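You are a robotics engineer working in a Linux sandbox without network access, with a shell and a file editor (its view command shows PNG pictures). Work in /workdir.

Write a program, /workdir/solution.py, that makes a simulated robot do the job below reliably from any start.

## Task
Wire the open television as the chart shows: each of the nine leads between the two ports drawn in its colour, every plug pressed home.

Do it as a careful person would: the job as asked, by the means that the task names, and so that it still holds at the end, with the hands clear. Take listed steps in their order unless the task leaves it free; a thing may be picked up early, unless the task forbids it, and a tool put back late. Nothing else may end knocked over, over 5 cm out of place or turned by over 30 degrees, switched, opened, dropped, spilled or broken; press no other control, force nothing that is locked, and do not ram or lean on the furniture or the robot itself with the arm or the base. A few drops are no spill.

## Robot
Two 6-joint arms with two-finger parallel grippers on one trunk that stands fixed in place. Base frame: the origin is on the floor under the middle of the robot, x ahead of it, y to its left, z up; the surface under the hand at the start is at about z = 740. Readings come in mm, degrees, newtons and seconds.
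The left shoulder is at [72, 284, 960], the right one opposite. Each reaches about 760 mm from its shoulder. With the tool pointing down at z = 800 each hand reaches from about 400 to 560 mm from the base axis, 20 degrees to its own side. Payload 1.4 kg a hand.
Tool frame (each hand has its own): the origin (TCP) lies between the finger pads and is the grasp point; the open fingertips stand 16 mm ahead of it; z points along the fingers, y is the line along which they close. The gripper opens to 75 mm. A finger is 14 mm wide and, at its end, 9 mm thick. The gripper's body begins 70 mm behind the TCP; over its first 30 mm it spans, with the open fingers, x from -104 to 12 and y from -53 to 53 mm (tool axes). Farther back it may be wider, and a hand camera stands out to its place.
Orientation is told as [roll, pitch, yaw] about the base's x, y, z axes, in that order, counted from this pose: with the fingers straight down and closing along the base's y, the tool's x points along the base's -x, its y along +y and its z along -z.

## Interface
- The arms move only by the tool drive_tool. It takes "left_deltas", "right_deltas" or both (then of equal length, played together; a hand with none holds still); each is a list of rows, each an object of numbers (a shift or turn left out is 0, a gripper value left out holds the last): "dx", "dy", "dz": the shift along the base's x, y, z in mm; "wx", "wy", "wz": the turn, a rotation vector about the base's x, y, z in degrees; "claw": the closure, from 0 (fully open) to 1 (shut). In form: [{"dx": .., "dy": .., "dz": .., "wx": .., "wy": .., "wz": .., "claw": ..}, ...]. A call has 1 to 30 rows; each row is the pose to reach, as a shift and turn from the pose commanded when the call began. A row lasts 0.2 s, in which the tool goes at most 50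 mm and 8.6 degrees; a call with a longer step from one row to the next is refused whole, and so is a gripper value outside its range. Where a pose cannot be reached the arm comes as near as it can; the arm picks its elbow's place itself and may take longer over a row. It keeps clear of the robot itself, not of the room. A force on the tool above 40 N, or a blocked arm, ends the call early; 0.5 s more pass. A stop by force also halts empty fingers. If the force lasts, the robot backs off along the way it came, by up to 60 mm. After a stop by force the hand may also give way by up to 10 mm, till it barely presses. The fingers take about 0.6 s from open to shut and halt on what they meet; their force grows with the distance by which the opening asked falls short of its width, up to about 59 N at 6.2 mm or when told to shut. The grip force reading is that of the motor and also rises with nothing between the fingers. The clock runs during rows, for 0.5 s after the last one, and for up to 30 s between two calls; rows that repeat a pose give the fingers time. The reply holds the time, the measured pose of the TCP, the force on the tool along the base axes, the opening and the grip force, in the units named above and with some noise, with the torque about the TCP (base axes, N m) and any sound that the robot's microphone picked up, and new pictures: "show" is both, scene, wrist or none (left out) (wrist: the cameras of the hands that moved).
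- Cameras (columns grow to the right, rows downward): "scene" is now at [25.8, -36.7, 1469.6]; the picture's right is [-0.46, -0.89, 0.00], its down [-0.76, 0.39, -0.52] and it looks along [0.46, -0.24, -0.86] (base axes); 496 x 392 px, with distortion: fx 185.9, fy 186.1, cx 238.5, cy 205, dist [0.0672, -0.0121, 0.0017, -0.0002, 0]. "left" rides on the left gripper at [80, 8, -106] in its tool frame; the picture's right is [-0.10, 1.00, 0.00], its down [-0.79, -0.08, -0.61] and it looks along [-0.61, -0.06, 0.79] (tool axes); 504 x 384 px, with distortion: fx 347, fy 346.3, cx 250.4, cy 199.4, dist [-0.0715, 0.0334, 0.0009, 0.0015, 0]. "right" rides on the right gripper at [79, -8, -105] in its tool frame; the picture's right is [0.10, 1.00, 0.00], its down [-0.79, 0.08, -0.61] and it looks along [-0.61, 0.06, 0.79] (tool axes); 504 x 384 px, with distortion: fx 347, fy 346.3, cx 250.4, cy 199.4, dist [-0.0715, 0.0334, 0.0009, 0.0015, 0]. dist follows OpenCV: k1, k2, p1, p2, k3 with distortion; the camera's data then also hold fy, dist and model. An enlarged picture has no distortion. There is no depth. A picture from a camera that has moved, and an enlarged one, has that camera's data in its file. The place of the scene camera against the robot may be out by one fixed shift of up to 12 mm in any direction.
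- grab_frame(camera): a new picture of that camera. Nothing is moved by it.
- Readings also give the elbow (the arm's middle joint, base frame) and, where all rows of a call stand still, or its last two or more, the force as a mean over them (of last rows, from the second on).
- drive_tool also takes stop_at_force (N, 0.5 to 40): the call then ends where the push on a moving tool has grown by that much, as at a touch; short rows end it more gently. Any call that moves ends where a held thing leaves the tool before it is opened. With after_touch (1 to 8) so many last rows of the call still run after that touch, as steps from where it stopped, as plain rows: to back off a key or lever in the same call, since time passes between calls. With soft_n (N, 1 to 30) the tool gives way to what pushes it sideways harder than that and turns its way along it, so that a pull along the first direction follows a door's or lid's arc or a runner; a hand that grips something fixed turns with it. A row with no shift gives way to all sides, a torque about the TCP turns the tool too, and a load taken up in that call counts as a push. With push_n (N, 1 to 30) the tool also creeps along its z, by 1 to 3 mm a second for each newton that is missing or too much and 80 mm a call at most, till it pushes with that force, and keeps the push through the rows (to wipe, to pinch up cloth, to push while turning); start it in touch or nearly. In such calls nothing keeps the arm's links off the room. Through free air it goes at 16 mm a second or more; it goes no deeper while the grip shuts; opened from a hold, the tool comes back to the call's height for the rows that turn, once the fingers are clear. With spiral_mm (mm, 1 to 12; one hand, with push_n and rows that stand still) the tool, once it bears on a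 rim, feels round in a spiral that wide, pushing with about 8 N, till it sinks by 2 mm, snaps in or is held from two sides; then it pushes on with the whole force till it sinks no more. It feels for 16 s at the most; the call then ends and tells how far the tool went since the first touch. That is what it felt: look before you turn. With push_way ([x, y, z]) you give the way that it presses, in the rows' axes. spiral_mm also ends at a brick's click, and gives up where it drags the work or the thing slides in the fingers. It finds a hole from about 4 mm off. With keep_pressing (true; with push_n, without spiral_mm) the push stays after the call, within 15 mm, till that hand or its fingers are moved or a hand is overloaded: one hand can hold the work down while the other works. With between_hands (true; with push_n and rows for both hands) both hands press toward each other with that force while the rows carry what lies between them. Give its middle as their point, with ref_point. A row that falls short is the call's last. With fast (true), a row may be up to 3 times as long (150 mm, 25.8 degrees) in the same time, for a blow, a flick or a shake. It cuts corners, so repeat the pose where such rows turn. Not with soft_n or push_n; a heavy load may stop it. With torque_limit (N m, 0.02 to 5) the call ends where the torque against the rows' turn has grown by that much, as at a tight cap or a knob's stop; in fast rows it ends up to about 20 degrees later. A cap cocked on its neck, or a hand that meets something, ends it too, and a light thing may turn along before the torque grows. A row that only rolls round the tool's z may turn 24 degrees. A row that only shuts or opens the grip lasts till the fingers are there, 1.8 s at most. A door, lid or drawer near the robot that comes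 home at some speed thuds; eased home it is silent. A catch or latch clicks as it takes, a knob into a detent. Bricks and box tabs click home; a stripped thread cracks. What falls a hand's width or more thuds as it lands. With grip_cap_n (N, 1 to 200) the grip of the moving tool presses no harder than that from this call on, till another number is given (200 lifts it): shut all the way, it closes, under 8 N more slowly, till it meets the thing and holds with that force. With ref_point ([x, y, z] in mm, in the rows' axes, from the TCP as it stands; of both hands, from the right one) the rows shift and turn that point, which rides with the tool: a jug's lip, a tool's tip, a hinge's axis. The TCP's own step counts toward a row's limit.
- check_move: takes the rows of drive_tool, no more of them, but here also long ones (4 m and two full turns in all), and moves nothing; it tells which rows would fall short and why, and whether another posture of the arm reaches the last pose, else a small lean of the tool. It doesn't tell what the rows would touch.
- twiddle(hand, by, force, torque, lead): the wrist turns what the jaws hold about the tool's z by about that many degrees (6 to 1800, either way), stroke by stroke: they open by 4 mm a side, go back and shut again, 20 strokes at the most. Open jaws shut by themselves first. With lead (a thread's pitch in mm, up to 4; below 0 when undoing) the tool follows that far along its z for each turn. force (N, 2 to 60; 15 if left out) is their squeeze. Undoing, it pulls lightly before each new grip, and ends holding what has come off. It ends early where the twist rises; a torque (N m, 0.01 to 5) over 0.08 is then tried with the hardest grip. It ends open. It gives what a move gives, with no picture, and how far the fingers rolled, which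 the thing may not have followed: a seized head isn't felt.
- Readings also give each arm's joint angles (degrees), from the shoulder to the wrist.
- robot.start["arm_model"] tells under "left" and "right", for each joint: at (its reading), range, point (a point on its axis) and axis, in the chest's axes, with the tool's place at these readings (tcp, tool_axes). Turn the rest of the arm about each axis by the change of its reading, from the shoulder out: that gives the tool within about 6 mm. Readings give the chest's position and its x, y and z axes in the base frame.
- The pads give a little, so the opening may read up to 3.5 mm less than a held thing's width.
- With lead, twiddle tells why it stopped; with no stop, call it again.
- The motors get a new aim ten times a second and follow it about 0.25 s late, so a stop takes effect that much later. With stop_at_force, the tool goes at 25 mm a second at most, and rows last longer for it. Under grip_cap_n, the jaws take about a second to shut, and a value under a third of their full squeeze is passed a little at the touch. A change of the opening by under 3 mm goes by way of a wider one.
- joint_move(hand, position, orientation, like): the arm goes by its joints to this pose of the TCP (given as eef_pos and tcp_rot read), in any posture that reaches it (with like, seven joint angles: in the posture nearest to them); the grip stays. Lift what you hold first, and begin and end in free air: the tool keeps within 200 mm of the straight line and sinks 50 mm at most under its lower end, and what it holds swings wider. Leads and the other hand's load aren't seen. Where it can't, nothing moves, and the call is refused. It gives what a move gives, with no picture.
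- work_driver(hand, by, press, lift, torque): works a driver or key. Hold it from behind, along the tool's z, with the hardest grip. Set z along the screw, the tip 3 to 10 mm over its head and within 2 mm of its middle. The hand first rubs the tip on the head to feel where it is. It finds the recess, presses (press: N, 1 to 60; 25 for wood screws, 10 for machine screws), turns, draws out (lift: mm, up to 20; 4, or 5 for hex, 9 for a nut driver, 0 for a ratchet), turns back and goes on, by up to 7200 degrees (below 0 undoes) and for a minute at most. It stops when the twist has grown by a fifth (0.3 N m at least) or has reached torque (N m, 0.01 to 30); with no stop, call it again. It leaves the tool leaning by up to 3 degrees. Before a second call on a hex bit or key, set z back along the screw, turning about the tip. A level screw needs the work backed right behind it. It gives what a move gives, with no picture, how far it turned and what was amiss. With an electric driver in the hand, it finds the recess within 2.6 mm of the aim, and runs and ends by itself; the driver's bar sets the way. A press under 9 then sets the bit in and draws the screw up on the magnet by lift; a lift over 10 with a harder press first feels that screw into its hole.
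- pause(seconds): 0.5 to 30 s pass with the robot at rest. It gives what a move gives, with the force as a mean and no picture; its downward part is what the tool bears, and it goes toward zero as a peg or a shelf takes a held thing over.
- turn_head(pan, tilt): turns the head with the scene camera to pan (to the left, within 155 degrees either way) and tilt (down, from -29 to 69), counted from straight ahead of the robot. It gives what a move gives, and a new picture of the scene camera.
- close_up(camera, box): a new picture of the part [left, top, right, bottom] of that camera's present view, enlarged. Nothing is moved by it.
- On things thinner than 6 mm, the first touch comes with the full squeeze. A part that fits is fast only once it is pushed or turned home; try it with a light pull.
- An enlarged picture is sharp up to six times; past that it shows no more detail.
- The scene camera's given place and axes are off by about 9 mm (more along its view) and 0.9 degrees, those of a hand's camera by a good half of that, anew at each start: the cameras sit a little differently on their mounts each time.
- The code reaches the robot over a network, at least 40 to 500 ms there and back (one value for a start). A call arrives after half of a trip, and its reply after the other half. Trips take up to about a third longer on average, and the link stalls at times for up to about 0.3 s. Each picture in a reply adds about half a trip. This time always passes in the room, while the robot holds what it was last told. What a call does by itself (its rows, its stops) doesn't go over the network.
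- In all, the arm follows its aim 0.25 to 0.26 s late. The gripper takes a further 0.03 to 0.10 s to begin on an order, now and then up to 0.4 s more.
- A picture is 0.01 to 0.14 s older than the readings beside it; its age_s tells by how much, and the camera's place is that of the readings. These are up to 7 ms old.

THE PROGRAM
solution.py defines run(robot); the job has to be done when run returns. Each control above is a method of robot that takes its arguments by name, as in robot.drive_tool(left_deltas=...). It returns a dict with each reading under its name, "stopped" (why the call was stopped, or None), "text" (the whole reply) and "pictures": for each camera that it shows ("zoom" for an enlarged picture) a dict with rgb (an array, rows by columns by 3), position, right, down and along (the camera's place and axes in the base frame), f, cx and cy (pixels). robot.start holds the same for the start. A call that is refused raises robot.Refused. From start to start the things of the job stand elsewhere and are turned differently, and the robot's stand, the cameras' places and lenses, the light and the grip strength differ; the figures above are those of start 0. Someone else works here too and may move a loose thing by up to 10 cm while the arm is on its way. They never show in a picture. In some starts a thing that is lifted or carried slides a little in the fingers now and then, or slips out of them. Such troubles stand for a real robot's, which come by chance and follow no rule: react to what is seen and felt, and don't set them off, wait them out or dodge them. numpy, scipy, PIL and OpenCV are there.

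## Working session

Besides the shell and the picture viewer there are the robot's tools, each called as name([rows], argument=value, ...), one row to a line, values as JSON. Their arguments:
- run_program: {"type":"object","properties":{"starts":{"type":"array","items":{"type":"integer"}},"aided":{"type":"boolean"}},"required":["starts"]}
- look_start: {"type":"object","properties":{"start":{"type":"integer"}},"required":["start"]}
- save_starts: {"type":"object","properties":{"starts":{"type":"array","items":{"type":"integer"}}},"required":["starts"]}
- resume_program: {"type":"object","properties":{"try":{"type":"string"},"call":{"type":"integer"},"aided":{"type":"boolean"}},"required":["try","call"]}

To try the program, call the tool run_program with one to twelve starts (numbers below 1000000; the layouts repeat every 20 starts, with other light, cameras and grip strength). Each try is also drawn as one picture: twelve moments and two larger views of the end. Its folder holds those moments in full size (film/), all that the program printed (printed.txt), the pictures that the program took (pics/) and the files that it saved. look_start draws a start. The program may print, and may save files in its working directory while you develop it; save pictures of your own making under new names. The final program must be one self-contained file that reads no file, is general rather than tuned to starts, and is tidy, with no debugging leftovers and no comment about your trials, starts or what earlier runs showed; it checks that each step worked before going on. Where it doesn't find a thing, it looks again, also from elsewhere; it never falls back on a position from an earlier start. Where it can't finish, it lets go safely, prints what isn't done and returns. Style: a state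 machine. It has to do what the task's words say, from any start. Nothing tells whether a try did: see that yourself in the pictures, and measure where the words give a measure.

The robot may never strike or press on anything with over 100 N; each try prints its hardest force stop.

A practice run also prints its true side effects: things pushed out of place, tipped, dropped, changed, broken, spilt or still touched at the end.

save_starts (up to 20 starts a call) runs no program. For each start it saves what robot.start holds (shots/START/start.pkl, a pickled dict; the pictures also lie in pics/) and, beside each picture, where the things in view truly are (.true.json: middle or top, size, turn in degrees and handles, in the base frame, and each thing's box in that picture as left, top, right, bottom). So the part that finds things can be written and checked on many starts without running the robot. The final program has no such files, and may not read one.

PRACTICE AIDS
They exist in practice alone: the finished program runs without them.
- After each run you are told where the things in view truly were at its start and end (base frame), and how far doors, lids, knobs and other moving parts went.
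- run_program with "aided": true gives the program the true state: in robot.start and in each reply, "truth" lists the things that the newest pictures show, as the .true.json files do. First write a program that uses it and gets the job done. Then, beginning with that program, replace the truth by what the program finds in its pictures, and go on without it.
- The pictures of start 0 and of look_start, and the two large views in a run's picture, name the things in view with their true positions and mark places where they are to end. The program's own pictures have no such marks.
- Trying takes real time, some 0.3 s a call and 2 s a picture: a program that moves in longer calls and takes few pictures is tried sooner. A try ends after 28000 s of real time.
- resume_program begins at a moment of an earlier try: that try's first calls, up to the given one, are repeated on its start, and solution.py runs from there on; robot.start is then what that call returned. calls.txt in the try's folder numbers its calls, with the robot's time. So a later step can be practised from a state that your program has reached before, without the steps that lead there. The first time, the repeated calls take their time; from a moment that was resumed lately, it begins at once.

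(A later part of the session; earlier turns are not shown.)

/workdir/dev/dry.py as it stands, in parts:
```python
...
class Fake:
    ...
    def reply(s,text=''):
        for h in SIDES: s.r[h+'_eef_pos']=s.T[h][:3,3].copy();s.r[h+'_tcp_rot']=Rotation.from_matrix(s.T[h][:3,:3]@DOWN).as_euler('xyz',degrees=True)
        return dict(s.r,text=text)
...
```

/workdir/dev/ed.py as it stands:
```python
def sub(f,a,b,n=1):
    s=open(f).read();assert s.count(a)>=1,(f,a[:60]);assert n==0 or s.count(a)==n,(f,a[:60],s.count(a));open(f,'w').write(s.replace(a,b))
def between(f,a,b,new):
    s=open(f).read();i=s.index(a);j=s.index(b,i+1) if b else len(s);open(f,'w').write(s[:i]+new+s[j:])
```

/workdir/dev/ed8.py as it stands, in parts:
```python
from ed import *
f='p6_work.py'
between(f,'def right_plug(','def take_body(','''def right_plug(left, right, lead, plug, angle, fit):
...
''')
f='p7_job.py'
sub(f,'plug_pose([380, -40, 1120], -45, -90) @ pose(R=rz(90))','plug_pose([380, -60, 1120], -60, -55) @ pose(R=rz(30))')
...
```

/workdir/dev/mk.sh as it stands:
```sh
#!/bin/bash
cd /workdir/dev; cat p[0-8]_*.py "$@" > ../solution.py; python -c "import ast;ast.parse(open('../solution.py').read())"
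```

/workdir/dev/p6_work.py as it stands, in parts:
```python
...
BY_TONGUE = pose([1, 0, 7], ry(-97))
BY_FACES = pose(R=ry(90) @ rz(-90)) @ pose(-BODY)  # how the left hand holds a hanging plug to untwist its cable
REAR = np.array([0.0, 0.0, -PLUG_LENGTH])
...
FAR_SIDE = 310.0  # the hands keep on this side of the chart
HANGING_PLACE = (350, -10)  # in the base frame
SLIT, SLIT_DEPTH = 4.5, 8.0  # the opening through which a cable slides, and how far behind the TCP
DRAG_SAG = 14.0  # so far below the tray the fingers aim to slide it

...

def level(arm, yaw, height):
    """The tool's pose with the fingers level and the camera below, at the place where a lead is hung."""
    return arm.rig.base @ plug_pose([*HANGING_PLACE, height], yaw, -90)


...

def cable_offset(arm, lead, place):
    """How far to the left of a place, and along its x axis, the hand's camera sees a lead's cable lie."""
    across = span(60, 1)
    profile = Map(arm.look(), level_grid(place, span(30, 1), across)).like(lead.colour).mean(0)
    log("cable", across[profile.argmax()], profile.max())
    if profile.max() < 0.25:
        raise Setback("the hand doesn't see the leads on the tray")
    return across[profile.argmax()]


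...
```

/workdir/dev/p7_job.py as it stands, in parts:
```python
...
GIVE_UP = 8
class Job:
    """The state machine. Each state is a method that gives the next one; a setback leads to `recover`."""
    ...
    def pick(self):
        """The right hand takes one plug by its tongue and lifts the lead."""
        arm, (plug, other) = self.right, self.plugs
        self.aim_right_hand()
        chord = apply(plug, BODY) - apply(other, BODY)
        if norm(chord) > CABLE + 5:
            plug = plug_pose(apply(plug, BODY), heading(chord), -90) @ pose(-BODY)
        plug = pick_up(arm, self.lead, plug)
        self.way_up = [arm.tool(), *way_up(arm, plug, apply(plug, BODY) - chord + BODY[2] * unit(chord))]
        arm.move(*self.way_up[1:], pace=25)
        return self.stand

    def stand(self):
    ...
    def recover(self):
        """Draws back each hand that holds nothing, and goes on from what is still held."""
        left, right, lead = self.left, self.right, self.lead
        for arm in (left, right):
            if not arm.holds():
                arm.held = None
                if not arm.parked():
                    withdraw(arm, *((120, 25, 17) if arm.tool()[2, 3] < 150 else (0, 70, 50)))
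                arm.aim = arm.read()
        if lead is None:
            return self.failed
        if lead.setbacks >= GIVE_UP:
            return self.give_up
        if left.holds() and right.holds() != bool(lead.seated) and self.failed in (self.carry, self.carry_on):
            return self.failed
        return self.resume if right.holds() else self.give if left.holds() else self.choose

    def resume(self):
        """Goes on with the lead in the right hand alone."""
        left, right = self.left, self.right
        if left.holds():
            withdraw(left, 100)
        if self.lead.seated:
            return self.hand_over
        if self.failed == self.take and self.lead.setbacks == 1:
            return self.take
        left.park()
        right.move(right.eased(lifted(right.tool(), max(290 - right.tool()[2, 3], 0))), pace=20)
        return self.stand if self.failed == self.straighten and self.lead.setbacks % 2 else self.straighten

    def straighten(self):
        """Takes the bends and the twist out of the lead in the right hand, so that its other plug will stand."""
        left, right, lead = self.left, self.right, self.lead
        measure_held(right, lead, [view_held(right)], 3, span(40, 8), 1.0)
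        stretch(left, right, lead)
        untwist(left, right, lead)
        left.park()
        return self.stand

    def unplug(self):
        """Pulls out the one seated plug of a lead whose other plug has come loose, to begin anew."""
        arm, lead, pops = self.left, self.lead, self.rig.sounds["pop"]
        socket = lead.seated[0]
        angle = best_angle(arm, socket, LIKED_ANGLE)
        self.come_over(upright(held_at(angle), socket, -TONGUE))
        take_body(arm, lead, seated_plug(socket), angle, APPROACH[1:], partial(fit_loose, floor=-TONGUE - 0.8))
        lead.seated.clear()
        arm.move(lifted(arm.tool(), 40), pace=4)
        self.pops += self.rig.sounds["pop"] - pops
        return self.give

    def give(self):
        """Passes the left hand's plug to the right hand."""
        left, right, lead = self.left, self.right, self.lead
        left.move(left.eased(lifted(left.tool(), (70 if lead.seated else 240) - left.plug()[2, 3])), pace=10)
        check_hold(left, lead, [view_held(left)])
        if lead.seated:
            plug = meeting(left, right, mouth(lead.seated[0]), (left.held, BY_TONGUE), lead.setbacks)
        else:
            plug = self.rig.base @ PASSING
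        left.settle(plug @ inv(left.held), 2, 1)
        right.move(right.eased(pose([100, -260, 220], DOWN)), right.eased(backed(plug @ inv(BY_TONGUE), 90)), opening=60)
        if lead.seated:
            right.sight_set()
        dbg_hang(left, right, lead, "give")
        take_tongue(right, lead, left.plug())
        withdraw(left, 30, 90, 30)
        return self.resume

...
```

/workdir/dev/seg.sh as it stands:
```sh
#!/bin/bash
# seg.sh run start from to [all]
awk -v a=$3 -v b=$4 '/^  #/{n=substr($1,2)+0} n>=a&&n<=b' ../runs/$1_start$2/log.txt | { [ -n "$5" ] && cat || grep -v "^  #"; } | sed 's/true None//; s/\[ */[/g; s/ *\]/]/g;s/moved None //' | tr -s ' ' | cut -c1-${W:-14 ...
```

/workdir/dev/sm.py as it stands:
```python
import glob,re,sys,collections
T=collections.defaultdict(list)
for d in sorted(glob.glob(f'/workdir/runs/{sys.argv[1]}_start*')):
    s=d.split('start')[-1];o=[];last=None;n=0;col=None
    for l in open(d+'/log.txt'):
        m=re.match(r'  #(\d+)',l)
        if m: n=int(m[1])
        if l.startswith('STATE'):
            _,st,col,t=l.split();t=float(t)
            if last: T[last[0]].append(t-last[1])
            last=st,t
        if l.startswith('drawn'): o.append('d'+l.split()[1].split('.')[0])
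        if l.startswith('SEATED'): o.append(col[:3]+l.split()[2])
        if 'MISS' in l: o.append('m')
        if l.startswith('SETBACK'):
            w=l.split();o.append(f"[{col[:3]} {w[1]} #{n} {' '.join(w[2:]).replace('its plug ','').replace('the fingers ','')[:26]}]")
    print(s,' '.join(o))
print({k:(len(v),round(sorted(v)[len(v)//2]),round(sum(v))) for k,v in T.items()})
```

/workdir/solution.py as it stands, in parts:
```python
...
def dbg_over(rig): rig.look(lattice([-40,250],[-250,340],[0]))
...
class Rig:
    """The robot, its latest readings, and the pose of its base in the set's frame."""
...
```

View /workdir/dev/a.png

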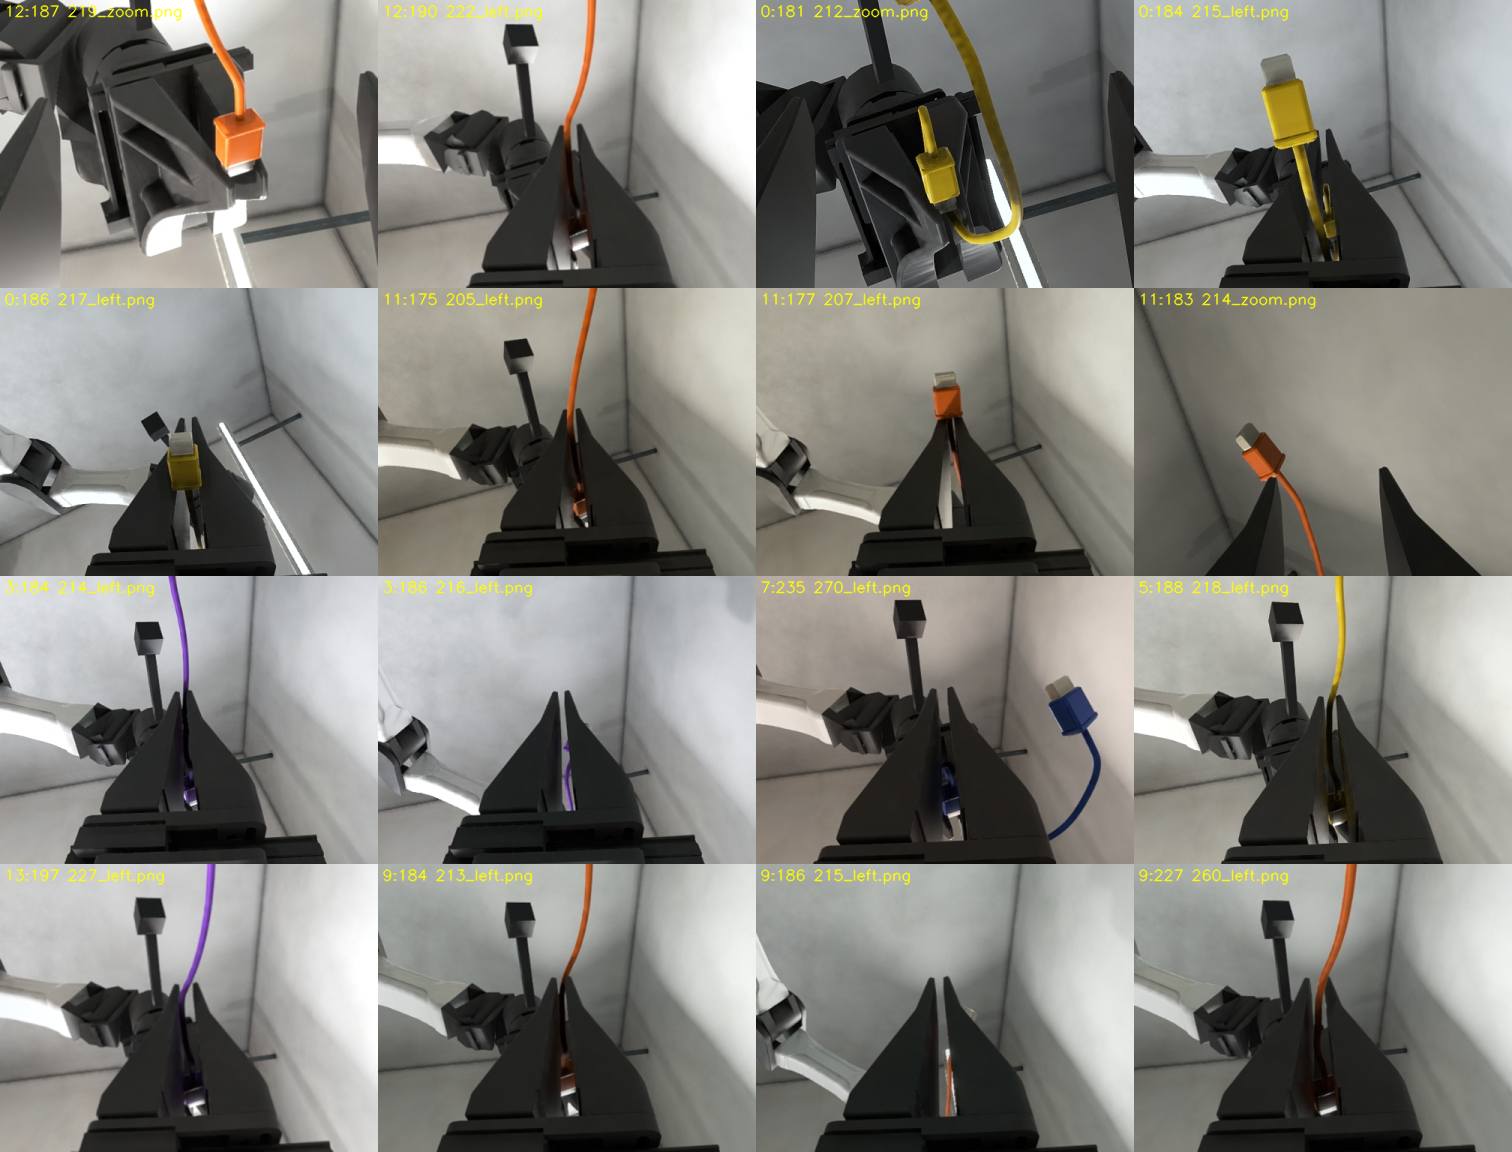

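```bash
cd /workdir/dev; W=230 ./seg.sh 055 4 118 133 all | grep -v "^ held" | head -30; W=150 ./seg.sh 055 2 112 204 | grep -E "lean|MISS|land|slot|STATE|SEAT|SETB|press 14" | head -60; W=330 ./seg.sh 055 2 199 205 all
```

```text
 #118 l t=277 n=12 [4.1 168.1 29.6 -0.8 16.9 -0.1] F [0.2 -3.1 1.] w 9.6 
 land [-0.3 -1.8 1.]
 #119 l t=278 n=1 [4.2 169. 31.1 -0.8 17. -0.1] F [0.4 -4.9 0.7] w 9.6 
 #120 l t=280 n=12 [3.8 168.6 29.9 -0.9 16.9 0.1] F [-0.4 -3.1 1.7] w 9.6 
 land [-0.7 -1.3 1.3]
 #121 l t=282 n=4 [4.2 168.5 28.4 -0.8 16.9 0.1] F [-1.6 -4. 3.1] w 9.6 
 press 3 -0.97 0
 #122 l t=284 n=7 [5.4 168.3 20.4 -0.7 16.4 -0.2] F [-0.9 -2.2 13.8] w 9.7 heard: snap
 press 14.0 -8.95 1
SEATED red 2
 #123 l t=286 n=6 [3.4 169.8 21.8 -1. 16.8 -0.3] F [1.1 -5.7 1.8] w 9.7 
 #124 l t=287 n=1 [1.8 174.3 21.9 0.6 17.1 -0.2] F [-0.6 -2.8 0.6] w 26.9 
 #125 l t=289 n=8 [1.8 192. 144.7 4.7 18.7 0.4] F [0.3 -1.2 -0.6] w 26.6 
STATE hand_over red 289.0
meeting [-60. -45. 0. 0. 100. 95. 7.]
 #127 l t=293 n=14 [-12.8 198.8 178.8 -25.8 -35.6 -39.6] F [1. -1.2 1.1] w 59.7 left hand out of reach, approached as far as the arm can: row 12 (row 12: the arm would meet the robot's body; short by 2.0 mm and 7.0 degrees)
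 #128 r t=295 n=7 [58. 69.9 99. 30.9 52.2 -54.] F [-2.2 -0.9 1.1] w 6.7 
 #129 r t=297 n=11 [56.4 71.7 100.1 30.8 52.6 -53.3] F [-0.9 -0.7 0.5] w 6.7 
sight right 20 [-10.6 2.6 -2.9 0.2 -1.4 -0.4] 0.96
 #131 l t=299 n=15 [-11.8 198. 179.4 -25.8 -35.9 -40.1] F [0.7 -0.3 1.] w 32.7 left hand out of reach, approached as far as the arm can: row 1 (row 1: the arm would meet the robot's body; short by 17.0 mm and 4.0 degrees)
SETBACK hand_over a pose was out of reach
STATE recover red 299.1
 #133 l t=300 n=1 [-11.7 198.2 178.2 -25.9 -35.9 -40.] F [0.5 0.3 1.] w 75.1 

STATE hand_over orange 281.8
STATE carry_on orange 315.4
STATE insert orange 328.1
 lean 0 30.65
 slot 145 [0.3 0.8 0.5] sh 0.65
 land [1.8 0.4 -1.4]
 land [0.6 -1. 0.5]
 land [0.9 -0.4 -0.5]
 MISS touched -3.68 now [1.5 1.1 -3.7]
 lean 0 36.63
 slot 157 [-0.1 -1. -0.2] sh 0.65
 land [1.7 -0.4 2.]
 land [0.1 -1. 2.2]
 land [-0.8 -2. 0.8]
 press 14.0 -4.42 1
 MISS touched -0.93 now [1.1 -0.6 -0.8]
 lean 0 37.17
 slot 171 [0. 0. 0.] sh 0.65
 land [0.3 0.1 2.4]
 press 14.0 -4.43 1
 MISS touched -0.65 now [-1.6 2.2 -0.2]
 lean 0 23.09
 slot 181 [0.2 0.4 0.3] sh 0.65
 land [0.8 -0.9 2.2]
 land [-2.4 -1. 1.8]
 land [0.2 -1. 1.5]
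 press 14.0 -3.94 1
 MISS touched -0.45 now [2. -1.1 -0.]
 lean 0 10.54
 slot 195 [0.5 0.8 0.6] sh 0.65
 land [1.1 -1.1 -0.4]
 land [1.2 -0.9 0.7]
 land [1.9 -0.1 0.9]
 press 14.0 -10.67 2
SEATED orange 11
SETBACK insert a pose was out of reach
STATE recover orange 449.0
STATE give orange 449.0
 #199 l t=435 n=1 [150.9 -82.5 27.5 -0.3 -26.1 0.3] F [6.2 -6.9 0.1] w 12.6 
 #200 l t=438 n=12 [151.6 -81.7 27.6 -0.5 -26.2 0.1] F [5.2 -5.6 0.9] w 12.6 
 land [1.9 -0.1 0.9]
 #201 l t=440 n=4 [150.6 -82.3 25.9 -0.3 -26. 0.] F [4.3 -5.6 3.] w 12.6 
 press 3 -1.57 1
 #202 l t=442 n=7 [148.9 -81.1 16.9 0.2 -25.3 -0.1] F [-2.1 1.7 11.9] w 12.6 heard: snap
 press 14.0 -10.67 2
SEATED orange 11
TEST pop
 #203 l t=448 n=23 [151. -81.1 24.1 0.5 -25. 0.2] F [-5.1 6.9 -1.1] w 12.6 
 #204 l t=449 n=7 [157.3 -86.4 40.2 -0.4 -25.9 0.2] F [-2.8 2.3 -0.5] w 12.6 left hand out of reach, approached as far as the arm can: row 3 (row 3: the arm can't take that pose from this posture; short by 4.0 mm and 0.0 degrees) | heard: pop
SETBACK insert a pose was out of reach
STATE recover orange 449.0
STATE give orange 449.0
```

```bash
cd /workdir/dev; cp p[0-8]_*.py old8/; cat > ed9.py <<'E'
from ed import *
f='p6_work.py'
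between(f,'def level(arm','def cable_offset(','')
sub(f,'SLIT, SLIT_DEPTH = 4.5, 8.0  # the opening through which a cable slides, and how far behind the TCP\n','')
sub(f,'HANGING_PLACE = (350, -10)  # in the base frame\n','')
between(f,'BY_FACES =','REAR =','')
f='p7_job.py'
sub(f,'''        return self.stand if self.failed == self.straighten and self.lead.setbacks % 2 else self.straighten
''','''        return self.stand
''')
between(f,'    def straighten(','    def give(','''    def unplug(self):
        dbg_over(self.rig)
        self.lead.setbacks = 99
        return self.choose

''')
sub(f,'''        if lead.setbacks >= GIVE_UP:
''','''        if lead.setbacks >= GIVE_UP or len(lead.seated) == 2:
''')
E
python ed9.py; cat > e37.py <<'E'

_call2=Rig.call
def call2(self,control,**k):
    if self.reply['clock']>2700: print('time cap');raise KeyboardInterrupt
    return _call2(self,control,**k)
Rig.call=call2
def run(robot):
    try: Job(robot).run()
    except KeyboardInterrupt: pass
E
./mk.sh e37.py; timeout 500 python dry.py ../solution.py 4 2>&1 | tail -3 | cut -c1-400
```

```text
All leads are wired.
1344 {} {'survey': [3, 99, 201], 'draw_tray': [7, 99, 397], 'pick': [8, 99, 397], 'stand': [7, 92, 419], 'take': [9, 69, 43], 'carry': [9, 18, 8], 'insert': [9, 37, 52], 'hand_over': [11, 51, -25], 'carry_on': [7, 59, -23], 'choose': [8, 82, 242], 'return_tray': [7, 99, 397]}
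```

run_program(starts=[80,82,83,84,85,87,89,91,92,94,98,99], aided=true)

```text
start 80: the program ran to its end; ended at 2062 s after 1069 calls; force stops 0; side effects: none; picture: runs/056_start80/film.png
truly, at the start (base frame, mm): yellow lead middle [388.0, -165.0, 746.0]; yellow plug middle [275.0, -165.0, 748.0], turned -90.0 degrees; yellow plug middle [501.0, -165.0, 748.0], turned -90.0 degrees; blue lead middle [388.0, -200.0, 746.0]; blue plug middle [275.0, -200.0, 748.0], turned -90.0 degrees; blue plug middle [501.0, -200.0, 748.0], turned -90.0 degrees; brown lead middle [388.0, -235.0, 746.0]; brown plug middle [275.0, -235.0, 748.0], turned -90.0 degrees; brown plug middle [501.0, -235.0, 748.0], turned -90.0 degrees; green lead middle [388.0, -270.0, 746.0]; green plug middle [275.0, -270.0, 748.0], turned -90.0 degrees; green plug middle [501.0, -270.0, 748.0], turned -90.0 degrees; white lead middle [388.0, -305.0, 746.0]; white plug middle [275.0, -305.0, 748.0], turned -90.0 degrees; white plug middle [501.0, -305.0, 748.0], turned -90.0 degrees; pink lead middle [388.0, -340.0, 746.0]
truly, at the end (base frame, mm): yellow lead middle [297.0, 41.0, 837.0]; yellow plug middle [249.0, 60.0, 793.0], turned -88.0 degrees; yellow plug middle [324.0, 33.0, 793.0], turned -89.0 degrees; blue lead middle [433.0, 92.0, 843.0]; blue plug middle [421.0, 41.0, 793.0], turned -87.0 degrees; blue plug middle [467.0, 112.0, 793.0], turned -89.0 degrees; brown lead middle [274.0, 293.0, 813.0]; brown plug middle [249.0, 266.0, 793.0], turned -87.0 degrees; brown plug middle [319.0, 265.0, 793.0], turned -91.0 degrees; green lead middle [285.0, 5.0, 842.0]; green plug middle [255.0, -20.0, 794.0], turned -89.0 degrees; green plug middle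 [325.0, -13.0, 792.0], turned -89.0 degrees; white lead middle [364.0, 114.0, 832.0]; white plug middle [375.0, 156.0, 793.0], turned -90.0 degrees; white plug middle [377.0, 80.0, 793.0], turned -90.0 degrees; pink lead middle [439.0, 259.0, 841.0]
All leads are wired.

start 82: the program ran to its end; ended at 1955 s after 1003 calls; force stops 0; side effects: none; picture: runs/056_start82/film.png
truly, at the start (base frame, mm): yellow lead middle [391.0, -218.0, 746.0]; yellow plug middle [278.0, -211.0, 748.0], turned -94.0 degrees; blue lead middle [389.0, -253.0, 746.0]; blue plug middle [276.0, -246.0, 748.0], turned -94.0 degrees; blue plug middle [501.0, -261.0, 748.0], turned -94.0 degrees; brown lead middle [386.0, -288.0, 746.0]; brown plug middle [274.0, -280.0, 748.0], turned -94.0 degrees; brown plug middle [499.0, -296.0, 748.0], turned -94.0 degrees; green lead middle [384.0, -323.0, 746.0]; green plug middle [271.0, -315.0, 748.0], turned -94.0 degrees; green plug middle [497.0, -331.0, 748.0], turned -94.0 degrees; white lead middle [382.0, -358.0, 746.0]; white plug middle [269.0, -350.0, 748.0], turned -94.0 degrees; white plug middle [494.0, -366.0, 748.0], turned -94.0 degrees; pink lead middle [379.0, -393.0, 746.0]; pink plug middle [266.0, -385.0, 748.0], turned -94.0 degrees
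truly, at the end (base frame, mm): yellow lead middle [328.0, 60.0, 842.0]; yellow plug middle [293.0, 55.0, 793.0], turned -85.0 degrees; yellow plug middle [369.0, 34.0, 792.0], turned -86.0 degrees; blue lead middle [477.0, 96.0, 845.0]; blue plug middle [466.0, 48.0, 793.0], turned -83.0 degrees; blue plug middle [507.0, 122.0, 793.0], turned -85.0 degrees; brown lead middle [309.0, 273.0, 847.0]; brown plug middle [278.0, 260.0, 793.0], turned -84.0 degrees; brown plug middle [349.0, 265.0, 793.0], turned -86.0 degrees; green lead middle [329.0, -1.0, 842.0]; green plug middle [304.0, -25.0, 792.0], turned -86.0 degrees; green plug middle [373.0, -12.0, 792.0], turned -85.0 degrees; white lead middle [415.0, 126.0, 833.0]; white plug middle [412.0, 160.0, 793.0], turned -85.0 degrees; white plug middle [419.0, 84.0, 793.0], turned -86.0 degrees; pink lead middle [471.0, 281.0, 817.0]
All leads are wired.

start 83: the program ran to its end; ended at 2005 s after 1032 calls; force stops 0; side effects: none; picture: runs/056_start83/film.png
truly, at the start (base frame, mm): yellow lead middle [382.0, -165.0, 746.0]; yellow plug middle [269.0, -174.0, 748.0], turned -86.0 degrees; yellow plug middle [494.0, -157.0, 748.0], turned -86.0 degrees; blue lead middle [384.0, -200.0, 746.0]; blue plug middle [272.0, -209.0, 748.0], turned -86.0 degrees; blue plug middle [497.0, -191.0, 748.0], turned -86.0 degrees; brown lead middle [387.0, -235.0, 746.0]; brown plug middle [274.0, -244.0, 748.0], turned -86.0 degrees; brown plug middle [500.0, -226.0, 748.0], turned -86.0 degrees; green lead middle [390.0, -270.0, 746.0]; green plug middle [277.0, -278.0, 748.0], turned -86.0 degrees; green plug middle [502.0, -261.0, 748.0], turned -86.0 degrees; white lead middle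 [392.0, -305.0, 746.0]; white plug middle [280.0, -313.0, 748.0], turned -86.0 degrees; white plug middle [505.0, -296.0, 748.0], turned -86.0 degrees; pink lead middle [395.0, -340.0, 746.0]
truly, at the end (base frame, mm): yellow lead middle [297.0, 95.0, 849.0]; yellow plug middle [259.0, 114.0, 793.0], turned -91.0 degrees; yellow plug middle [333.0, 85.0, 793.0], turned -91.0 degrees; blue lead middle [440.0, 143.0, 833.0]; blue plug middle [431.0, 90.0, 793.0], turned -89.0 degrees; blue plug middle [479.0, 159.0, 793.0], turned -91.0 degrees; brown lead middle [303.0, 327.0, 850.0]; brown plug middle [266.0, 320.0, 793.0], turned -89.0 degrees; brown plug middle [336.0, 317.0, 793.0], turned -92.0 degrees; green lead middle [296.0, 43.0, 850.0]; green plug middle [262.0, 34.0, 792.0], turned -91.0 degrees; green plug middle [332.0, 39.0, 792.0], turned -91.0 degrees; white lead middle [378.0, 168.0, 832.0]; white plug middle [389.0, 206.0, 793.0], turned -92.0 degrees; white plug middle [388.0, 130.0, 793.0], turned -92.0 degrees; pink lead middle [459.0, 314.0, 809.0]
All leads are wired.

start 84: the program ran to its end; ended at 2227 s after 1153 calls; force stops 0; side effects: none; picture: runs/056_start84/film.png
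truly, at the start (base frame, mm): yellow lead middle [350.0, -215.0, 746.0]; yellow plug middle [237.0, -212.0, 748.0], turned -92.0 degrees; yellow plug middle [463.0, -218.0, 748.0], turned -92.0 degrees; blue lead middle [349.0, -250.0, 746.0]; blue plug middle [236.0, -247.0, 748.0], turned -92.0 degrees; blue plug middle [462.0, -253.0, 748.0], turned -92.0 degrees; brown lead middle [348.0, -285.0, 746.0]; brown plug middle [235.0, -282.0, 748.0], turned -92.0 degrees; brown plug middle [461.0, -288.0, 748.0], turned -92.0 degrees; green lead middle [347.0, -320.0, 746.0]; green plug middle [234.0, -317.0, 748.0], turned -92.0 degrees; green plug middle [460.0, -323.0, 748.0], turned -92.0 degrees; white lead middle [346.0, -355.0, 746.0]; white plug middle [233.0, -352.0, 748.0], turned -92.0 degrees; white plug middle [459.0, -358.0, 748.0], turned -92.0 degrees; pink lead middle [345.0, -390.0, 746.0]
truly, at the end (base frame, mm): yellow lead middle [268.0, 25.0, 846.0]; yellow plug middle [227.0, 36.0, 793.0], turned -89.0 degrees; yellow plug middle [302.0, 8.0, 793.0], turned -90.0 degrees; blue lead middle [404.0, 70.0, 832.0]; blue plug middle [400.0, 16.0, 793.0], turned -88.0 degrees; blue plug middle [446.0, 87.0, 793.0], turned -90.0 degrees; brown lead middle [258.0, 267.0, 825.0]; brown plug middle [228.0, 242.0, 793.0], turned -87.0 degrees; brown plug middle [299.0, 241.0, 793.0], turned -92.0 degrees; green lead middle [258.0, -12.0, 829.0]; green plug middle [232.0, -44.0, 792.0], turned -90.0 degrees; green plug middle [302.0, -37.0, 792.0], turned -90.0 degrees; white lead middle [352.0, 98.0, 836.0]; white plug middle [354.0, 132.0, 793.0], turned -90.0 degrees; white plug middle [355.0, 56.0, 793.0], turned -90.0 degrees; pink lead middle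 [421.0, 240.0, 813.0]
All leads are wired.

start 85: the program ran to its end; ended at 2406 s after 1019 calls; force stops 0; side effects: none; picture: runs/056_start85/film.png
truly, at the start (base frame, mm): yellow lead middle [407.0, -176.0, 746.0]; yellow plug middle [294.0, -169.0, 748.0], turned -93.0 degrees; yellow plug middle [520.0, -182.0, 748.0], turned -93.0 degrees; blue lead middle [405.0, -211.0, 746.0]; blue plug middle [292.0, -204.0, 748.0], turned -93.0 degrees; blue plug middle [518.0, -217.0, 748.0], turned -93.0 degrees; brown lead middle [403.0, -246.0, 746.0]; brown plug middle [290.0, -239.0, 748.0], turned -93.0 degrees; brown plug middle [516.0, -252.0, 748.0], turned -93.0 degrees; green lead middle [401.0, -281.0, 746.0]; green plug middle [288.0, -274.0, 748.0], turned -93.0 degrees; green plug middle [514.0, -287.0, 748.0], turned -93.0 degrees; white lead middle [399.0, -316.0, 746.0]; white plug middle [286.0, -309.0, 748.0], turned -93.0 degrees; white plug middle [512.0, -322.0, 748.0], turned -93.0 degrees; pink lead middle [397.0, -350.0, 746.0]
truly, at the end (base frame, mm): yellow lead middle [316.0, 80.0, 847.0]; yellow plug middle [277.0, 85.0, 793.0], turned -82.0 degrees; yellow plug middle [355.0, 67.0, 793.0], turned -83.0 degrees; blue lead middle [453.0, 138.0, 838.0]; blue plug middle [451.0, 86.0, 793.0], turned -81.0 degrees; blue plug middle [488.0, 162.0, 793.0], turned -83.0 degrees; brown lead middle [275.0, 320.0, 833.0]; brown plug middle [254.0, 290.0, 793.0], turned -80.0 degrees; brown plug middle [324.0, 297.0, 793.0], turned -84.0 degrees; green lead middle [312.0, 36.0, 832.0]; green plug middle [292.0, 6.0, 792.0], turned -83.0 degrees; green plug middle [361.0, 22.0, 792.0], turned -83.0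 degrees; white lead middle [396.0, 163.0, 833.0]; white plug middle [392.0, 195.0, 793.0], turned -82.0 degrees; white plug middle [402.0, 120.0, 793.0], turned -83.0 degrees; pink lead middle [437.0, 288.0, 822.0]
All leads are wired.

start 87: the program ran to its end; ended at 2163 s after 1009 calls; force stops 0; side effects: none; picture: runs/056_start87/film.png
truly, at the start (base frame, mm): yellow lead middle [346.0, -215.0, 746.0]; yellow plug middle [233.0, -213.0, 748.0], turned -91.0 degrees; yellow plug middle [459.0, -218.0, 748.0], turned -91.0 degrees; blue lead middle [345.0, -250.0, 746.0]; blue plug middle [232.0, -248.0, 748.0], turned -91.0 degrees; blue plug middle [458.0, -253.0, 748.0], turned -91.0 degrees; brown lead middle [344.0, -285.0, 746.0]; brown plug middle [231.0, -283.0, 748.0], turned -91.0 degrees; brown plug middle [457.0, -288.0, 748.0], turned -91.0 degrees; green lead middle [343.0, -320.0, 746.0]; green plug middle [230.0, -318.0, 748.0], turned -91.0 degrees; green plug middle [456.0, -323.0, 748.0], turned -91.0 degrees; white lead middle [343.0, -355.0, 746.0]; white plug middle [230.0, -353.0, 748.0], turned -91.0 degrees; white plug middle [456.0, -358.0, 748.0], turned -91.0 degrees; pink lead middle [342.0, -390.0, 746.0]
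truly, at the end (base frame, mm): yellow lead middle [272.0, 12.0, 849.0]; yellow plug middle [234.0, 21.0, 793.0], turned -81.0 degrees; yellow plug middle [312.0, 5.0, 793.0], turned -81.0 degrees; blue lead middle [406.0, 81.0, 831.0]; blue plug middle [407.0, 26.0, 793.0], turned -79.0 degrees; blue plug middle [443.0, 103.0, 793.0], turned -81.0 degrees; brown lead middle [226.0, 254.0, 804.0]; brown plug middle [206.0, 225.0, 793.0], turned -79.0 degrees; brown plug middle [275.0, 234.0, 793.0], turned -83.0 degrees; green lead middle [279.0, -36.0, 846.0]; green plug middle [251.0, -57.0, 792.0], turned -81.0 degrees; green plug middle [319.0, -40.0, 792.0], turned -81.0 degrees; white lead middle [346.0, 98.0, 836.0]; white plug middle [346.0, 134.0, 793.0], turned -82.0 degrees; white plug middle [358.0, 59.0, 793.0], turned -81.0 degrees; pink lead middle [391.0, 247.0, 839.0]
All leads are wired.

start 89: the program ran to its end; ended at 2432 s after 1193 calls; force stops 1, the hardest at 41 N; side effects: none; picture: runs/056_start89/film.png
truly, at the start (base frame, mm): yellow lead middle [338.0, -165.0, 746.0]; yellow plug middle [225.0, -165.0, 748.0], turned -90.0 degrees; yellow plug middle [451.0, -165.0, 748.0], turned -90.0 degrees; blue lead middle [338.0, -200.0, 746.0]; blue plug middle [225.0, -200.0, 748.0], turned -90.0 degrees; blue plug middle [451.0, -200.0, 748.0], turned -90.0 degrees; brown lead middle [338.0, -235.0, 746.0]; brown plug middle [225.0, -235.0, 748.0], turned -90.0 degrees; brown plug middle [451.0, -235.0, 748.0], turned -90.0 degrees; green lead middle [338.0, -270.0, 746.0]; green plug middle [225.0, -270.0, 748.0], turned -90.0 degrees; green plug middle [451.0, -270.0, 748.0], turned -90.0 degrees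; white lead middle [338.0, -305.0, 746.0]; white plug middle [225.0, -305.0, 748.0], turned -90.0 degrees; white plug middle [451.0, -305.0, 748.0], turned -90.0 degrees; pink lead middle [338.0, -340.0, 746.0]
truly, at the end (base frame, mm): yellow lead middle [237.0, 79.0, 829.0]; yellow plug middle [201.0, 63.0, 793.0], turned -86.0 degrees; yellow plug middle [276.0, 37.0, 793.0], turned -90.0 degrees; blue lead middle [385.0, 97.0, 839.0]; blue plug middle [374.0, 46.0, 793.0], turned -87.0 degrees; blue plug middle [419.0, 117.0, 793.0], turned -87.0 degrees; brown lead middle [229.0, 293.0, 800.0]; brown plug middle [199.0, 269.0, 793.0], turned -86.0 degrees; brown plug middle [269.0, 269.0, 793.0], turned -90.0 degrees; green lead middle [231.0, 11.0, 807.0]; green plug middle [208.0, -17.0, 793.0], turned -88.0 degrees; green plug middle [277.0, -9.0, 792.0], turned -88.0 degrees; white lead middle [318.0, -300.0, 753.0]; white plug middle [211.0, -295.0, 750.0], turned -82.0 degrees; white plug middle [424.0, -310.0, 752.0], turned -107.0 degrees; pink lead middle [390.0, 278.0, 821.0]
Not done: the white lead has 0 of its 2 plugs in.

start 91: the program ran to its end; ended at 2549 s after 1331 calls; force stops 0; side effects: none; picture: runs/056_start91/film.png
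truly, at the start (base frame, mm): yellow lead middle [401.0, -225.0, 746.0]; yellow plug middle [289.0, -212.0, 748.0], turned -97.0 degrees; yellow plug middle [513.0, -239.0, 748.0], turned -97.0 degrees; blue lead middle [397.0, -260.0, 746.0]; blue plug middle [285.0, -246.0, 748.0], turned -97.0 degrees; blue plug middle [509.0, -273.0, 748.0], turned -97.0 degrees; brown lead middle [393.0, -295.0, 746.0]; brown plug middle [280.0, -281.0, 748.0], turned -97.0 degrees; brown plug middle [505.0, -308.0, 748.0], turned -97.0 degrees; green lead middle [388.0, -329.0, 746.0]; green plug middle [276.0, -316.0, 748.0], turned -97.0 degrees; green plug middle [501.0, -343.0, 748.0], turned -97.0 degrees; white lead middle [384.0, -364.0, 746.0]; white plug middle [272.0, -351.0, 748.0], turned -97.0 degrees; white plug middle [496.0, -378.0, 748.0], turned -97.0 degrees; pink lead middle [380.0, -399.0, 746.0]
truly, at the end (base frame, mm): yellow lead middle [331.0, 23.0, 848.0]; yellow plug middle [299.0, 32.0, 793.0], turned -90.0 degrees; yellow plug middle [374.0, 4.0, 793.0], turned -92.0 degrees; blue lead middle [352.0, -263.0, 772.0]; blue plug middle [295.0, -261.0, 750.0], turned -35.0 degrees; blue plug middle [454.0, -272.0, 752.0], turned -105.0 degrees; brown lead middle [331.0, 244.0, 849.0]; brown plug middle [303.0, 238.0, 793.0], turned -88.0 degrees; brown plug middle [373.0, 236.0, 793.0], turned -92.0 degrees; green lead middle [329.0, -22.0, 837.0]; green plug middle [304.0, -48.0, 792.0], turned -90.0 degrees; green plug middle [374.0, -42.0, 792.0], turned -90.0 degrees; white lead middle [417.0, 85.0, 836.0]; white plug middle [427.0, 126.0, 793.0], turned -91.0 degrees; white plug middle [427.0, 50.0, 793.0], turned -91.0 degrees; pink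 lead middle [492.0, 238.0, 831.0]
Not done: the blue lead has 0 of its 2 plugs in.

start 92: the program ran to its end; ended at 2320 s after 1063 calls; force stops 0; side effects: none; picture: runs/056_start92/film.png
truly, at the start (base frame, mm): yellow lead middle [393.0, -123.0, 746.0]; yellow plug middle [281.0, -117.0, 748.0], turned -93.0 degrees; yellow plug middle [506.0, -130.0, 748.0], turned -93.0 degrees; blue lead middle [391.0, -158.0, 746.0]; blue plug middle [278.0, -151.0, 748.0], turned -93.0 degrees; blue plug middle [504.0, -165.0, 748.0], turned -93.0 degrees; brown lead middle [389.0, -193.0, 746.0]; brown plug middle [276.0, -186.0, 748.0], turned -93.0 degrees; brown plug middle [502.0, -200.0, 748.0], turned -93.0 degrees; green lead middle [387.0, -228.0, 746.0]; green plug middle [274.0, -221.0, 748.0], turned -93.0 degrees; green plug middle [500.0, -235.0, 748.0], turned -93.0 degrees; white lead middle [385.0, -263.0, 746.0]; white plug middle [272.0, -256.0, 748.0], turned -93.0 degrees; white plug middle [498.0, -270.0, 748.0], turned -93.0 degrees; pink lead middle [383.0, -298.0, 746.0]
truly, at the end (base frame, mm): yellow lead middle [313.0, 110.0, 845.0]; yellow plug middle [276.0, 114.0, 793.0], turned -89.0 degrees; yellow plug middle [350.0, 87.0, 793.0], turned -89.0 degrees; blue lead middle [459.0, 146.0, 839.0]; blue plug middle [448.0, 94.0, 793.0], turned -88.0 degrees; blue plug middle [494.0, 165.0, 793.0], turned -89.0 degrees; brown lead middle [304.0, 338.0, 842.0]; brown plug middle [276.0, 320.0, 793.0], turned -87.0 degrees; brown plug middle [347.0, 319.0, 793.0], turned -91.0 degrees; green lead middle [305.0, 64.0, 831.0]; green plug middle [281.0, 34.0, 793.0], turned -89.0 degrees; green plug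 middle [351.0, 41.0, 792.0], turned -89.0 degrees; white lead middle [395.0, 171.0, 835.0]; white plug middle [402.0, 210.0, 793.0], turned -91.0 degrees; white plug middle [403.0, 134.0, 793.0], turned -89.0 degrees; pink lead middle [466.0, 295.0, 806.0]
All leads are wired.

start 94: the program ran to its end; ended at 2096 s after 1030 calls; force stops 0; side effects: none; picture: runs/056_start94/film.png
truly, at the start (base frame, mm): yellow lead middle [336.0, -171.0, 746.0]; yellow plug middle [223.0, -174.0, 748.0], turned -89.0 degrees; yellow plug middle [449.0, -169.0, 748.0], turned -89.0 degrees; blue lead middle [336.0, -206.0, 746.0]; blue plug middle [223.0, -209.0, 748.0], turned -89.0 degrees; blue plug middle [449.0, -204.0, 748.0], turned -89.0 degrees; brown lead middle [337.0, -241.0, 746.0]; brown plug middle [224.0, -244.0, 748.0], turned -89.0 degrees; brown plug middle [450.0, -239.0, 748.0], turned -89.0 degrees; green lead middle [338.0, -276.0, 746.0]; green plug middle [225.0, -279.0, 748.0], turned -89.0 degrees; green plug middle [451.0, -274.0, 748.0], turned -89.0 degrees; white lead middle [339.0, -311.0, 746.0]; white plug middle [226.0, -314.0, 748.0], turned -89.0 degrees; white plug middle [452.0, -309.0, 748.0], turned -89.0 degrees; pink lead middle [339.0, -346.0, 746.0]
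truly, at the end (base frame, mm): yellow lead middle [286.0, 89.0, 849.0]; yellow plug middle [248.0, 104.0, 793.0], turned -88.0 degrees; yellow plug middle [323.0, 79.0, 793.0], turned -88.0 degrees; blue lead middle [429.0, 141.0, 837.0]; blue plug middle [421.0, 89.0, 793.0], turned -86.0 degrees; blue plug middle [465.0, 161.0, 793.0], turned -88.0 degrees; brown lead middle [268.0, 340.0, 829.0]; brown plug middle [244.0, 310.0, 793.0], turned -85.0 degrees; brown plug middle [314.0, 311.0, 793.0], turned -90.0 degrees; green lead middle [292.0, 35.0, 848.0]; green plug middle [255.0, 24.0, 792.0], turned -88.0 degrees; green plug middle [325.0, 33.0, 792.0], turned -88.0 degrees; white lead middle [362.0, 162.0, 831.0]; white plug middle [372.0, 203.0, 793.0], turned -89.0 degrees; white plug middle [375.0, 127.0, 793.0], turned -88.0 degrees; pink lead middle [433.0, 312.0, 826.0]
All leads are wired.

start 98: the program ran to its end; ended at 2694 s after 1362 calls; force stops 0; side effects: none; picture: runs/056_start98/film.png
truly, at the start (base frame, mm): yellow lead middle [347.0, -130.0, 746.0]; yellow plug middle [235.0, -123.0, 748.0], turned -94.0 degrees; yellow plug middle [460.0, -138.0, 748.0], turned -94.0 degrees; blue lead middle [345.0, -165.0, 746.0]; blue plug middle [232.0, -157.0, 748.0], turned -94.0 degrees; blue plug middle [458.0, -173.0, 748.0], turned -94.0 degrees; brown lead middle [343.0, -200.0, 746.0]; brown plug middle [230.0, -192.0, 748.0], turned -94.0 degrees; brown plug middle [455.0, -208.0, 748.0], turned -94.0 degrees; green lead middle [340.0, -235.0, 746.0]; green plug middle [227.0, -227.0, 748.0], turned -94.0 degrees; green plug middle [453.0, -243.0, 748.0], turned -94.0 degrees; white lead middle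 [338.0, -270.0, 746.0]; white plug middle [225.0, -262.0, 748.0], turned -94.0 degrees; white plug middle [451.0, -277.0, 748.0], turned -94.0 degrees; pink lead middle [335.0, -305.0, 746.0]
truly, at the end (base frame, mm): yellow lead middle [276.0, 123.0, 846.0]; yellow plug middle [236.0, 127.0, 793.0], turned -86.0 degrees; yellow plug middle [312.0, 104.0, 793.0], turned -87.0 degrees; blue lead middle [417.0, 167.0, 841.0]; blue plug middle [409.0, 116.0, 793.0], turned -85.0 degrees; blue plug middle [452.0, 189.0, 793.0], turned -86.0 degrees; brown lead middle [255.0, 357.0, 807.0]; brown plug middle [227.0, 333.0, 793.0], turned -84.0 degrees; brown plug middle [297.0, 335.0, 793.0], turned -88.0 degrees; green lead middle [273.0, 69.0, 843.0]; green plug middle [246.0, 47.0, 792.0], turned -86.0 degrees; green plug middle [315.0, 58.0, 792.0], turned -86.0 degrees; white lead middle [348.0, 194.0, 833.0]; white plug middle [358.0, 229.0, 793.0], turned -88.0 degrees; white plug middle [363.0, 153.0, 793.0], turned -87.0 degrees; pink lead middle [417.0, 344.0, 828.0]
All leads are wired.

start 99: the program ran to its end; ended at 2573 s after 1333 calls; force stops 0; side effects: none; picture: runs/056_start99/film.png
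truly, at the start (base frame, mm): yellow lead middle [338.0, -115.0, 746.0]; yellow plug middle [225.0, -115.0, 748.0], turned -90.0 degrees; yellow plug middle [451.0, -115.0, 748.0], turned -90.0 degrees; blue lead middle [338.0, -150.0, 746.0]; blue plug middle [225.0, -150.0, 748.0], turned -90.0 degrees; blue plug middle [451.0, -150.0, 748.0], turned -90.0 degrees; brown lead middle [338.0, -185.0, 746.0]; brown plug middle [225.0, -185.0, 748.0], turned -90.0 degrees; brown plug middle [451.0, -185.0, 748.0], turned -90.0 degrees; green lead middle [338.0, -220.0, 746.0]; green plug middle [225.0, -220.0, 748.0], turned -90.0 degrees; green plug middle [451.0, -220.0, 748.0], turned -90.0 degrees; white lead middle [338.0, -255.0, 746.0]; white plug middle [225.0, -255.0, 748.0], turned -90.0 degrees; white plug middle [451.0, -255.0, 748.0], turned -90.0 degrees; pink lead middle [338.0, -290.0, 746.0]
truly, at the end (base frame, mm): yellow lead middle [269.0, 110.0, 848.0]; yellow plug middle [228.0, 121.0, 793.0], turned -88.0 degrees; yellow plug middle [303.0, 96.0, 793.0], turned -88.0 degrees; blue lead middle [414.0, 155.0, 845.0]; blue plug middle [400.0, 106.0, 793.0], turned -86.0 degrees; blue plug middle [445.0, 178.0, 793.0], turned -87.0 degrees; brown lead middle [259.0, 355.0, 814.0]; brown plug middle [224.0, 327.0, 793.0], turned -86.0 degrees; brown plug middle [294.0, 328.0, 793.0], turned -90.0 degrees; green lead middle [265.0, 68.0, 841.0]; green plug middle [235.0, 42.0, 793.0], turned -88.0 degrees; green plug middle [305.0, 50.0, 792.0], turned -88.0 degrees; white lead middle [348.0, 188.0, 834.0]; white plug middle [352.0, 220.0, 793.0], turned -89.0 degrees; white plug middle [355.0, 144.0, 793.0], turned -89.0 degrees; pink lead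 middle [419.0, 307.0, 800.0]
Not done: the red lead has 0 of its 2 plugs in.
```

```bash
cd /workdir/dev; python sm.py 056 | cut -c1-900; grep -c pop ../runs/056_start*/log.txt | tr '\n' ' '
```

```text
80 d0 d28 d38 m pin14 m pin17 bro3 m bro7 whi10 m whi9 blu13 blu16 red2 red6 pur12 pur15 yel1 yel5 ora8 ora11 m m gre0 gre4
82 d0 d37 pin14 pin17 bro3 bro7 whi10 [whi hand_over #299 isn't where it should be] whi9 blu13 blu16 red2 red6 pur12 pur15 [yel take #670 isn't where it should be] [yel take #680 isn't where it should be] m yel1 yel5 ora8 ora11 gre0 gre4
83 d0 d35 d48 pin14 m pin17 m bro3 bro7 whi10 whi9 blu13 blu16 red2 red6 pur12 m pur15 yel1 [yel hand_over #760 missed its plug] yel5 ora8 ora11 gre0 m gre4
84 d0 d28 d48 m pin14 pin17 bro3 m bro7 [whi take #300 isn't where it should be] m whi10 [whi hand_over #369 missed its plug] whi9 m blu13 blu16 red2 m red6 m m pur12 pur15 yel1 m yel5 m ora8 m ora11 m m gre0 gre4
85 d0 d22 d29 d38 m pin14 pin17 bro3 bro7 m whi10 whi9 blu13 blu16 m red2 red6 m pur12 pur15 yel1 yel5 ora8 ora11 gre0 gre4
87 d0 d39 m pin14 pin17 bro3 bro7 m whi10 [whi hand_over #322 missed its plug] whi9 blu13 blu16 red2 m red6 pur12 pur15 yel1 m yel5 ora8 ora11 m gre0 gre4
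89 d0 d32 d44 pin14 m pin17 m bro3 [bro hand_over #237 isn't where it should be] bro7 [whi take #316 isn't where it should be] [whi take #329 isn't where it should be] [whi take #354 a move was stopped (stoppe] [whi take #374 isn't where it should be] [whi take #394 doesn't stand upright] [whi take #414 isn't where it should be] [whi take #437 doesn't stand upright] [whi take #457 isn't where it should be] blu13 blu16 m m m red2 red6 pur12 pur15 m yel1 yel5 m ora8 ora11 m gre0 m gre4
91 d0 d34 d43 pin14 m m pin17 bro3 bro7 whi10 [whi hand_over #331 isn't where it should be] m whi9 [blu insert #434 didn't go in] [blu take #452 isn't where it should be] [blu take #469 isn't where it should be] [blu take #486 isn't where it should be] [blu take #503 isn't where it should be] [blu take #520 isn't where it should be] [blu take #537 isn't where it should be] [blu take #554 isn't where it should be] [red take #592 isn't where it should be] [red take #602 isn't where it should be] red2 red6 m pur12 [pur insert #795 a move was stopped (stoppe] pur15 [yel pick #869 missed its tongue] [yel pick #893 a move was stopped (stoppe] yel1 m m m m m m m m [yel insert #1065 didn't go in] m yel5 ora8 m ora11 gre0 gre4
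92 d0 d34 d46 pin14 pin17 bro3 [bro hand_over #220 missed its plug] m bro7 m whi10 [whi hand_over #349 isn't where it should be] whi9 blu13 blu16 red2 red6 m pur12 pur15 m yel1 yel5 ora8 ora11 m gre0 gre4
94 d0 d37 m pin14 m pin17 bro3 bro7 m whi10 [whi hand_over #345 missed its plug] m whi9 blu13 blu16 red2 red6 pur12 pur15 yel1 m yel5 m m m ora8 ora11 gre0 gre4
98 d0 d25 d45 pin14 m pin17 bro3 bro7 m whi10 [whi hand_over #350 missed its plug] [whi hand_over #369 missed its plug] m m m m m m m m [whi insert #503 didn't go in] [whi hand_over #540 missed its plug] [whi hand_over #550 isn't where it should be] [whi hand_over #570 missed its plug] [whi hand_over #589 isn't where it should be] m whi9 blu13 blu16 red2 red6 pur12 pur15 m yel1 m yel5 [ora pick #1090 missed its tongue] ora8 [ora hand_over #1173 missed its plug] ora11 gre0 [gre hand_over #1294 missed its plug] m gre4
99 d0 d32 d40 pin14 pin17 [bro take #175 doesn't stand upright] [bro take #185 isn't where it should be] m bro3 m m m bro7 m whi10 [whi hand_over #401 missed its plug] whi9 [blu take #481 missed its plug] blu13 blu16 m m m m m m m m m [red insert #711 didn't go in] [red take #734 isn't where it should be] [red take #755 isn't where it should be] [red take #778 isn't where it should be] [red take #803 missed its plug] [red take #823 isn't where it should be] [red take #851 missed its plug] [red take #871 isn't where it should be] m pur12 pur15 yel1 yel5 m ora8 ora11 [gre take #1222 doesn't stand upright] [gre take #1238 doesn't stand upright] m gre0 gre4
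{'survey': (12, 10, 124), 'draw_tray': (34, 48, 1175), 'choose': (123, 6, 848), 'find': (111, 2, 278), 'pick': (111, 37, 4072), 'stand': (132, 12, 1608), 'take': (139, 34, 4734), 'carry': (107, 10, 1080), 'insert': (215, 31, 7865), 'hand_over': (126, 27, 3411), 'carry_on': (108, 12, 1359), 'recover': (58, 4, 269), 'resume': (52, 0, 209), 'give_up': (3, 14, 41), 'give': (3, 37, 110)}
../runs/056_start80/log.txt:0 ../runs/056_start82/log.txt:0 ../runs/056_start83/log.txt:0 ../runs/056_start84/log.txt:0 ../runs/056_start85/log.txt:0 ../runs/056_start87/log.txt:0 ../runs/056_start89/log.txt:0 ../runs/056_start91/log.txt:0 ../runs/056_start92/log.txt:0 ../runs/056_start94/log.txt:0 ../runs/056_start98/log.txt:0 ../runs/056_start99/log.txt:0 
```

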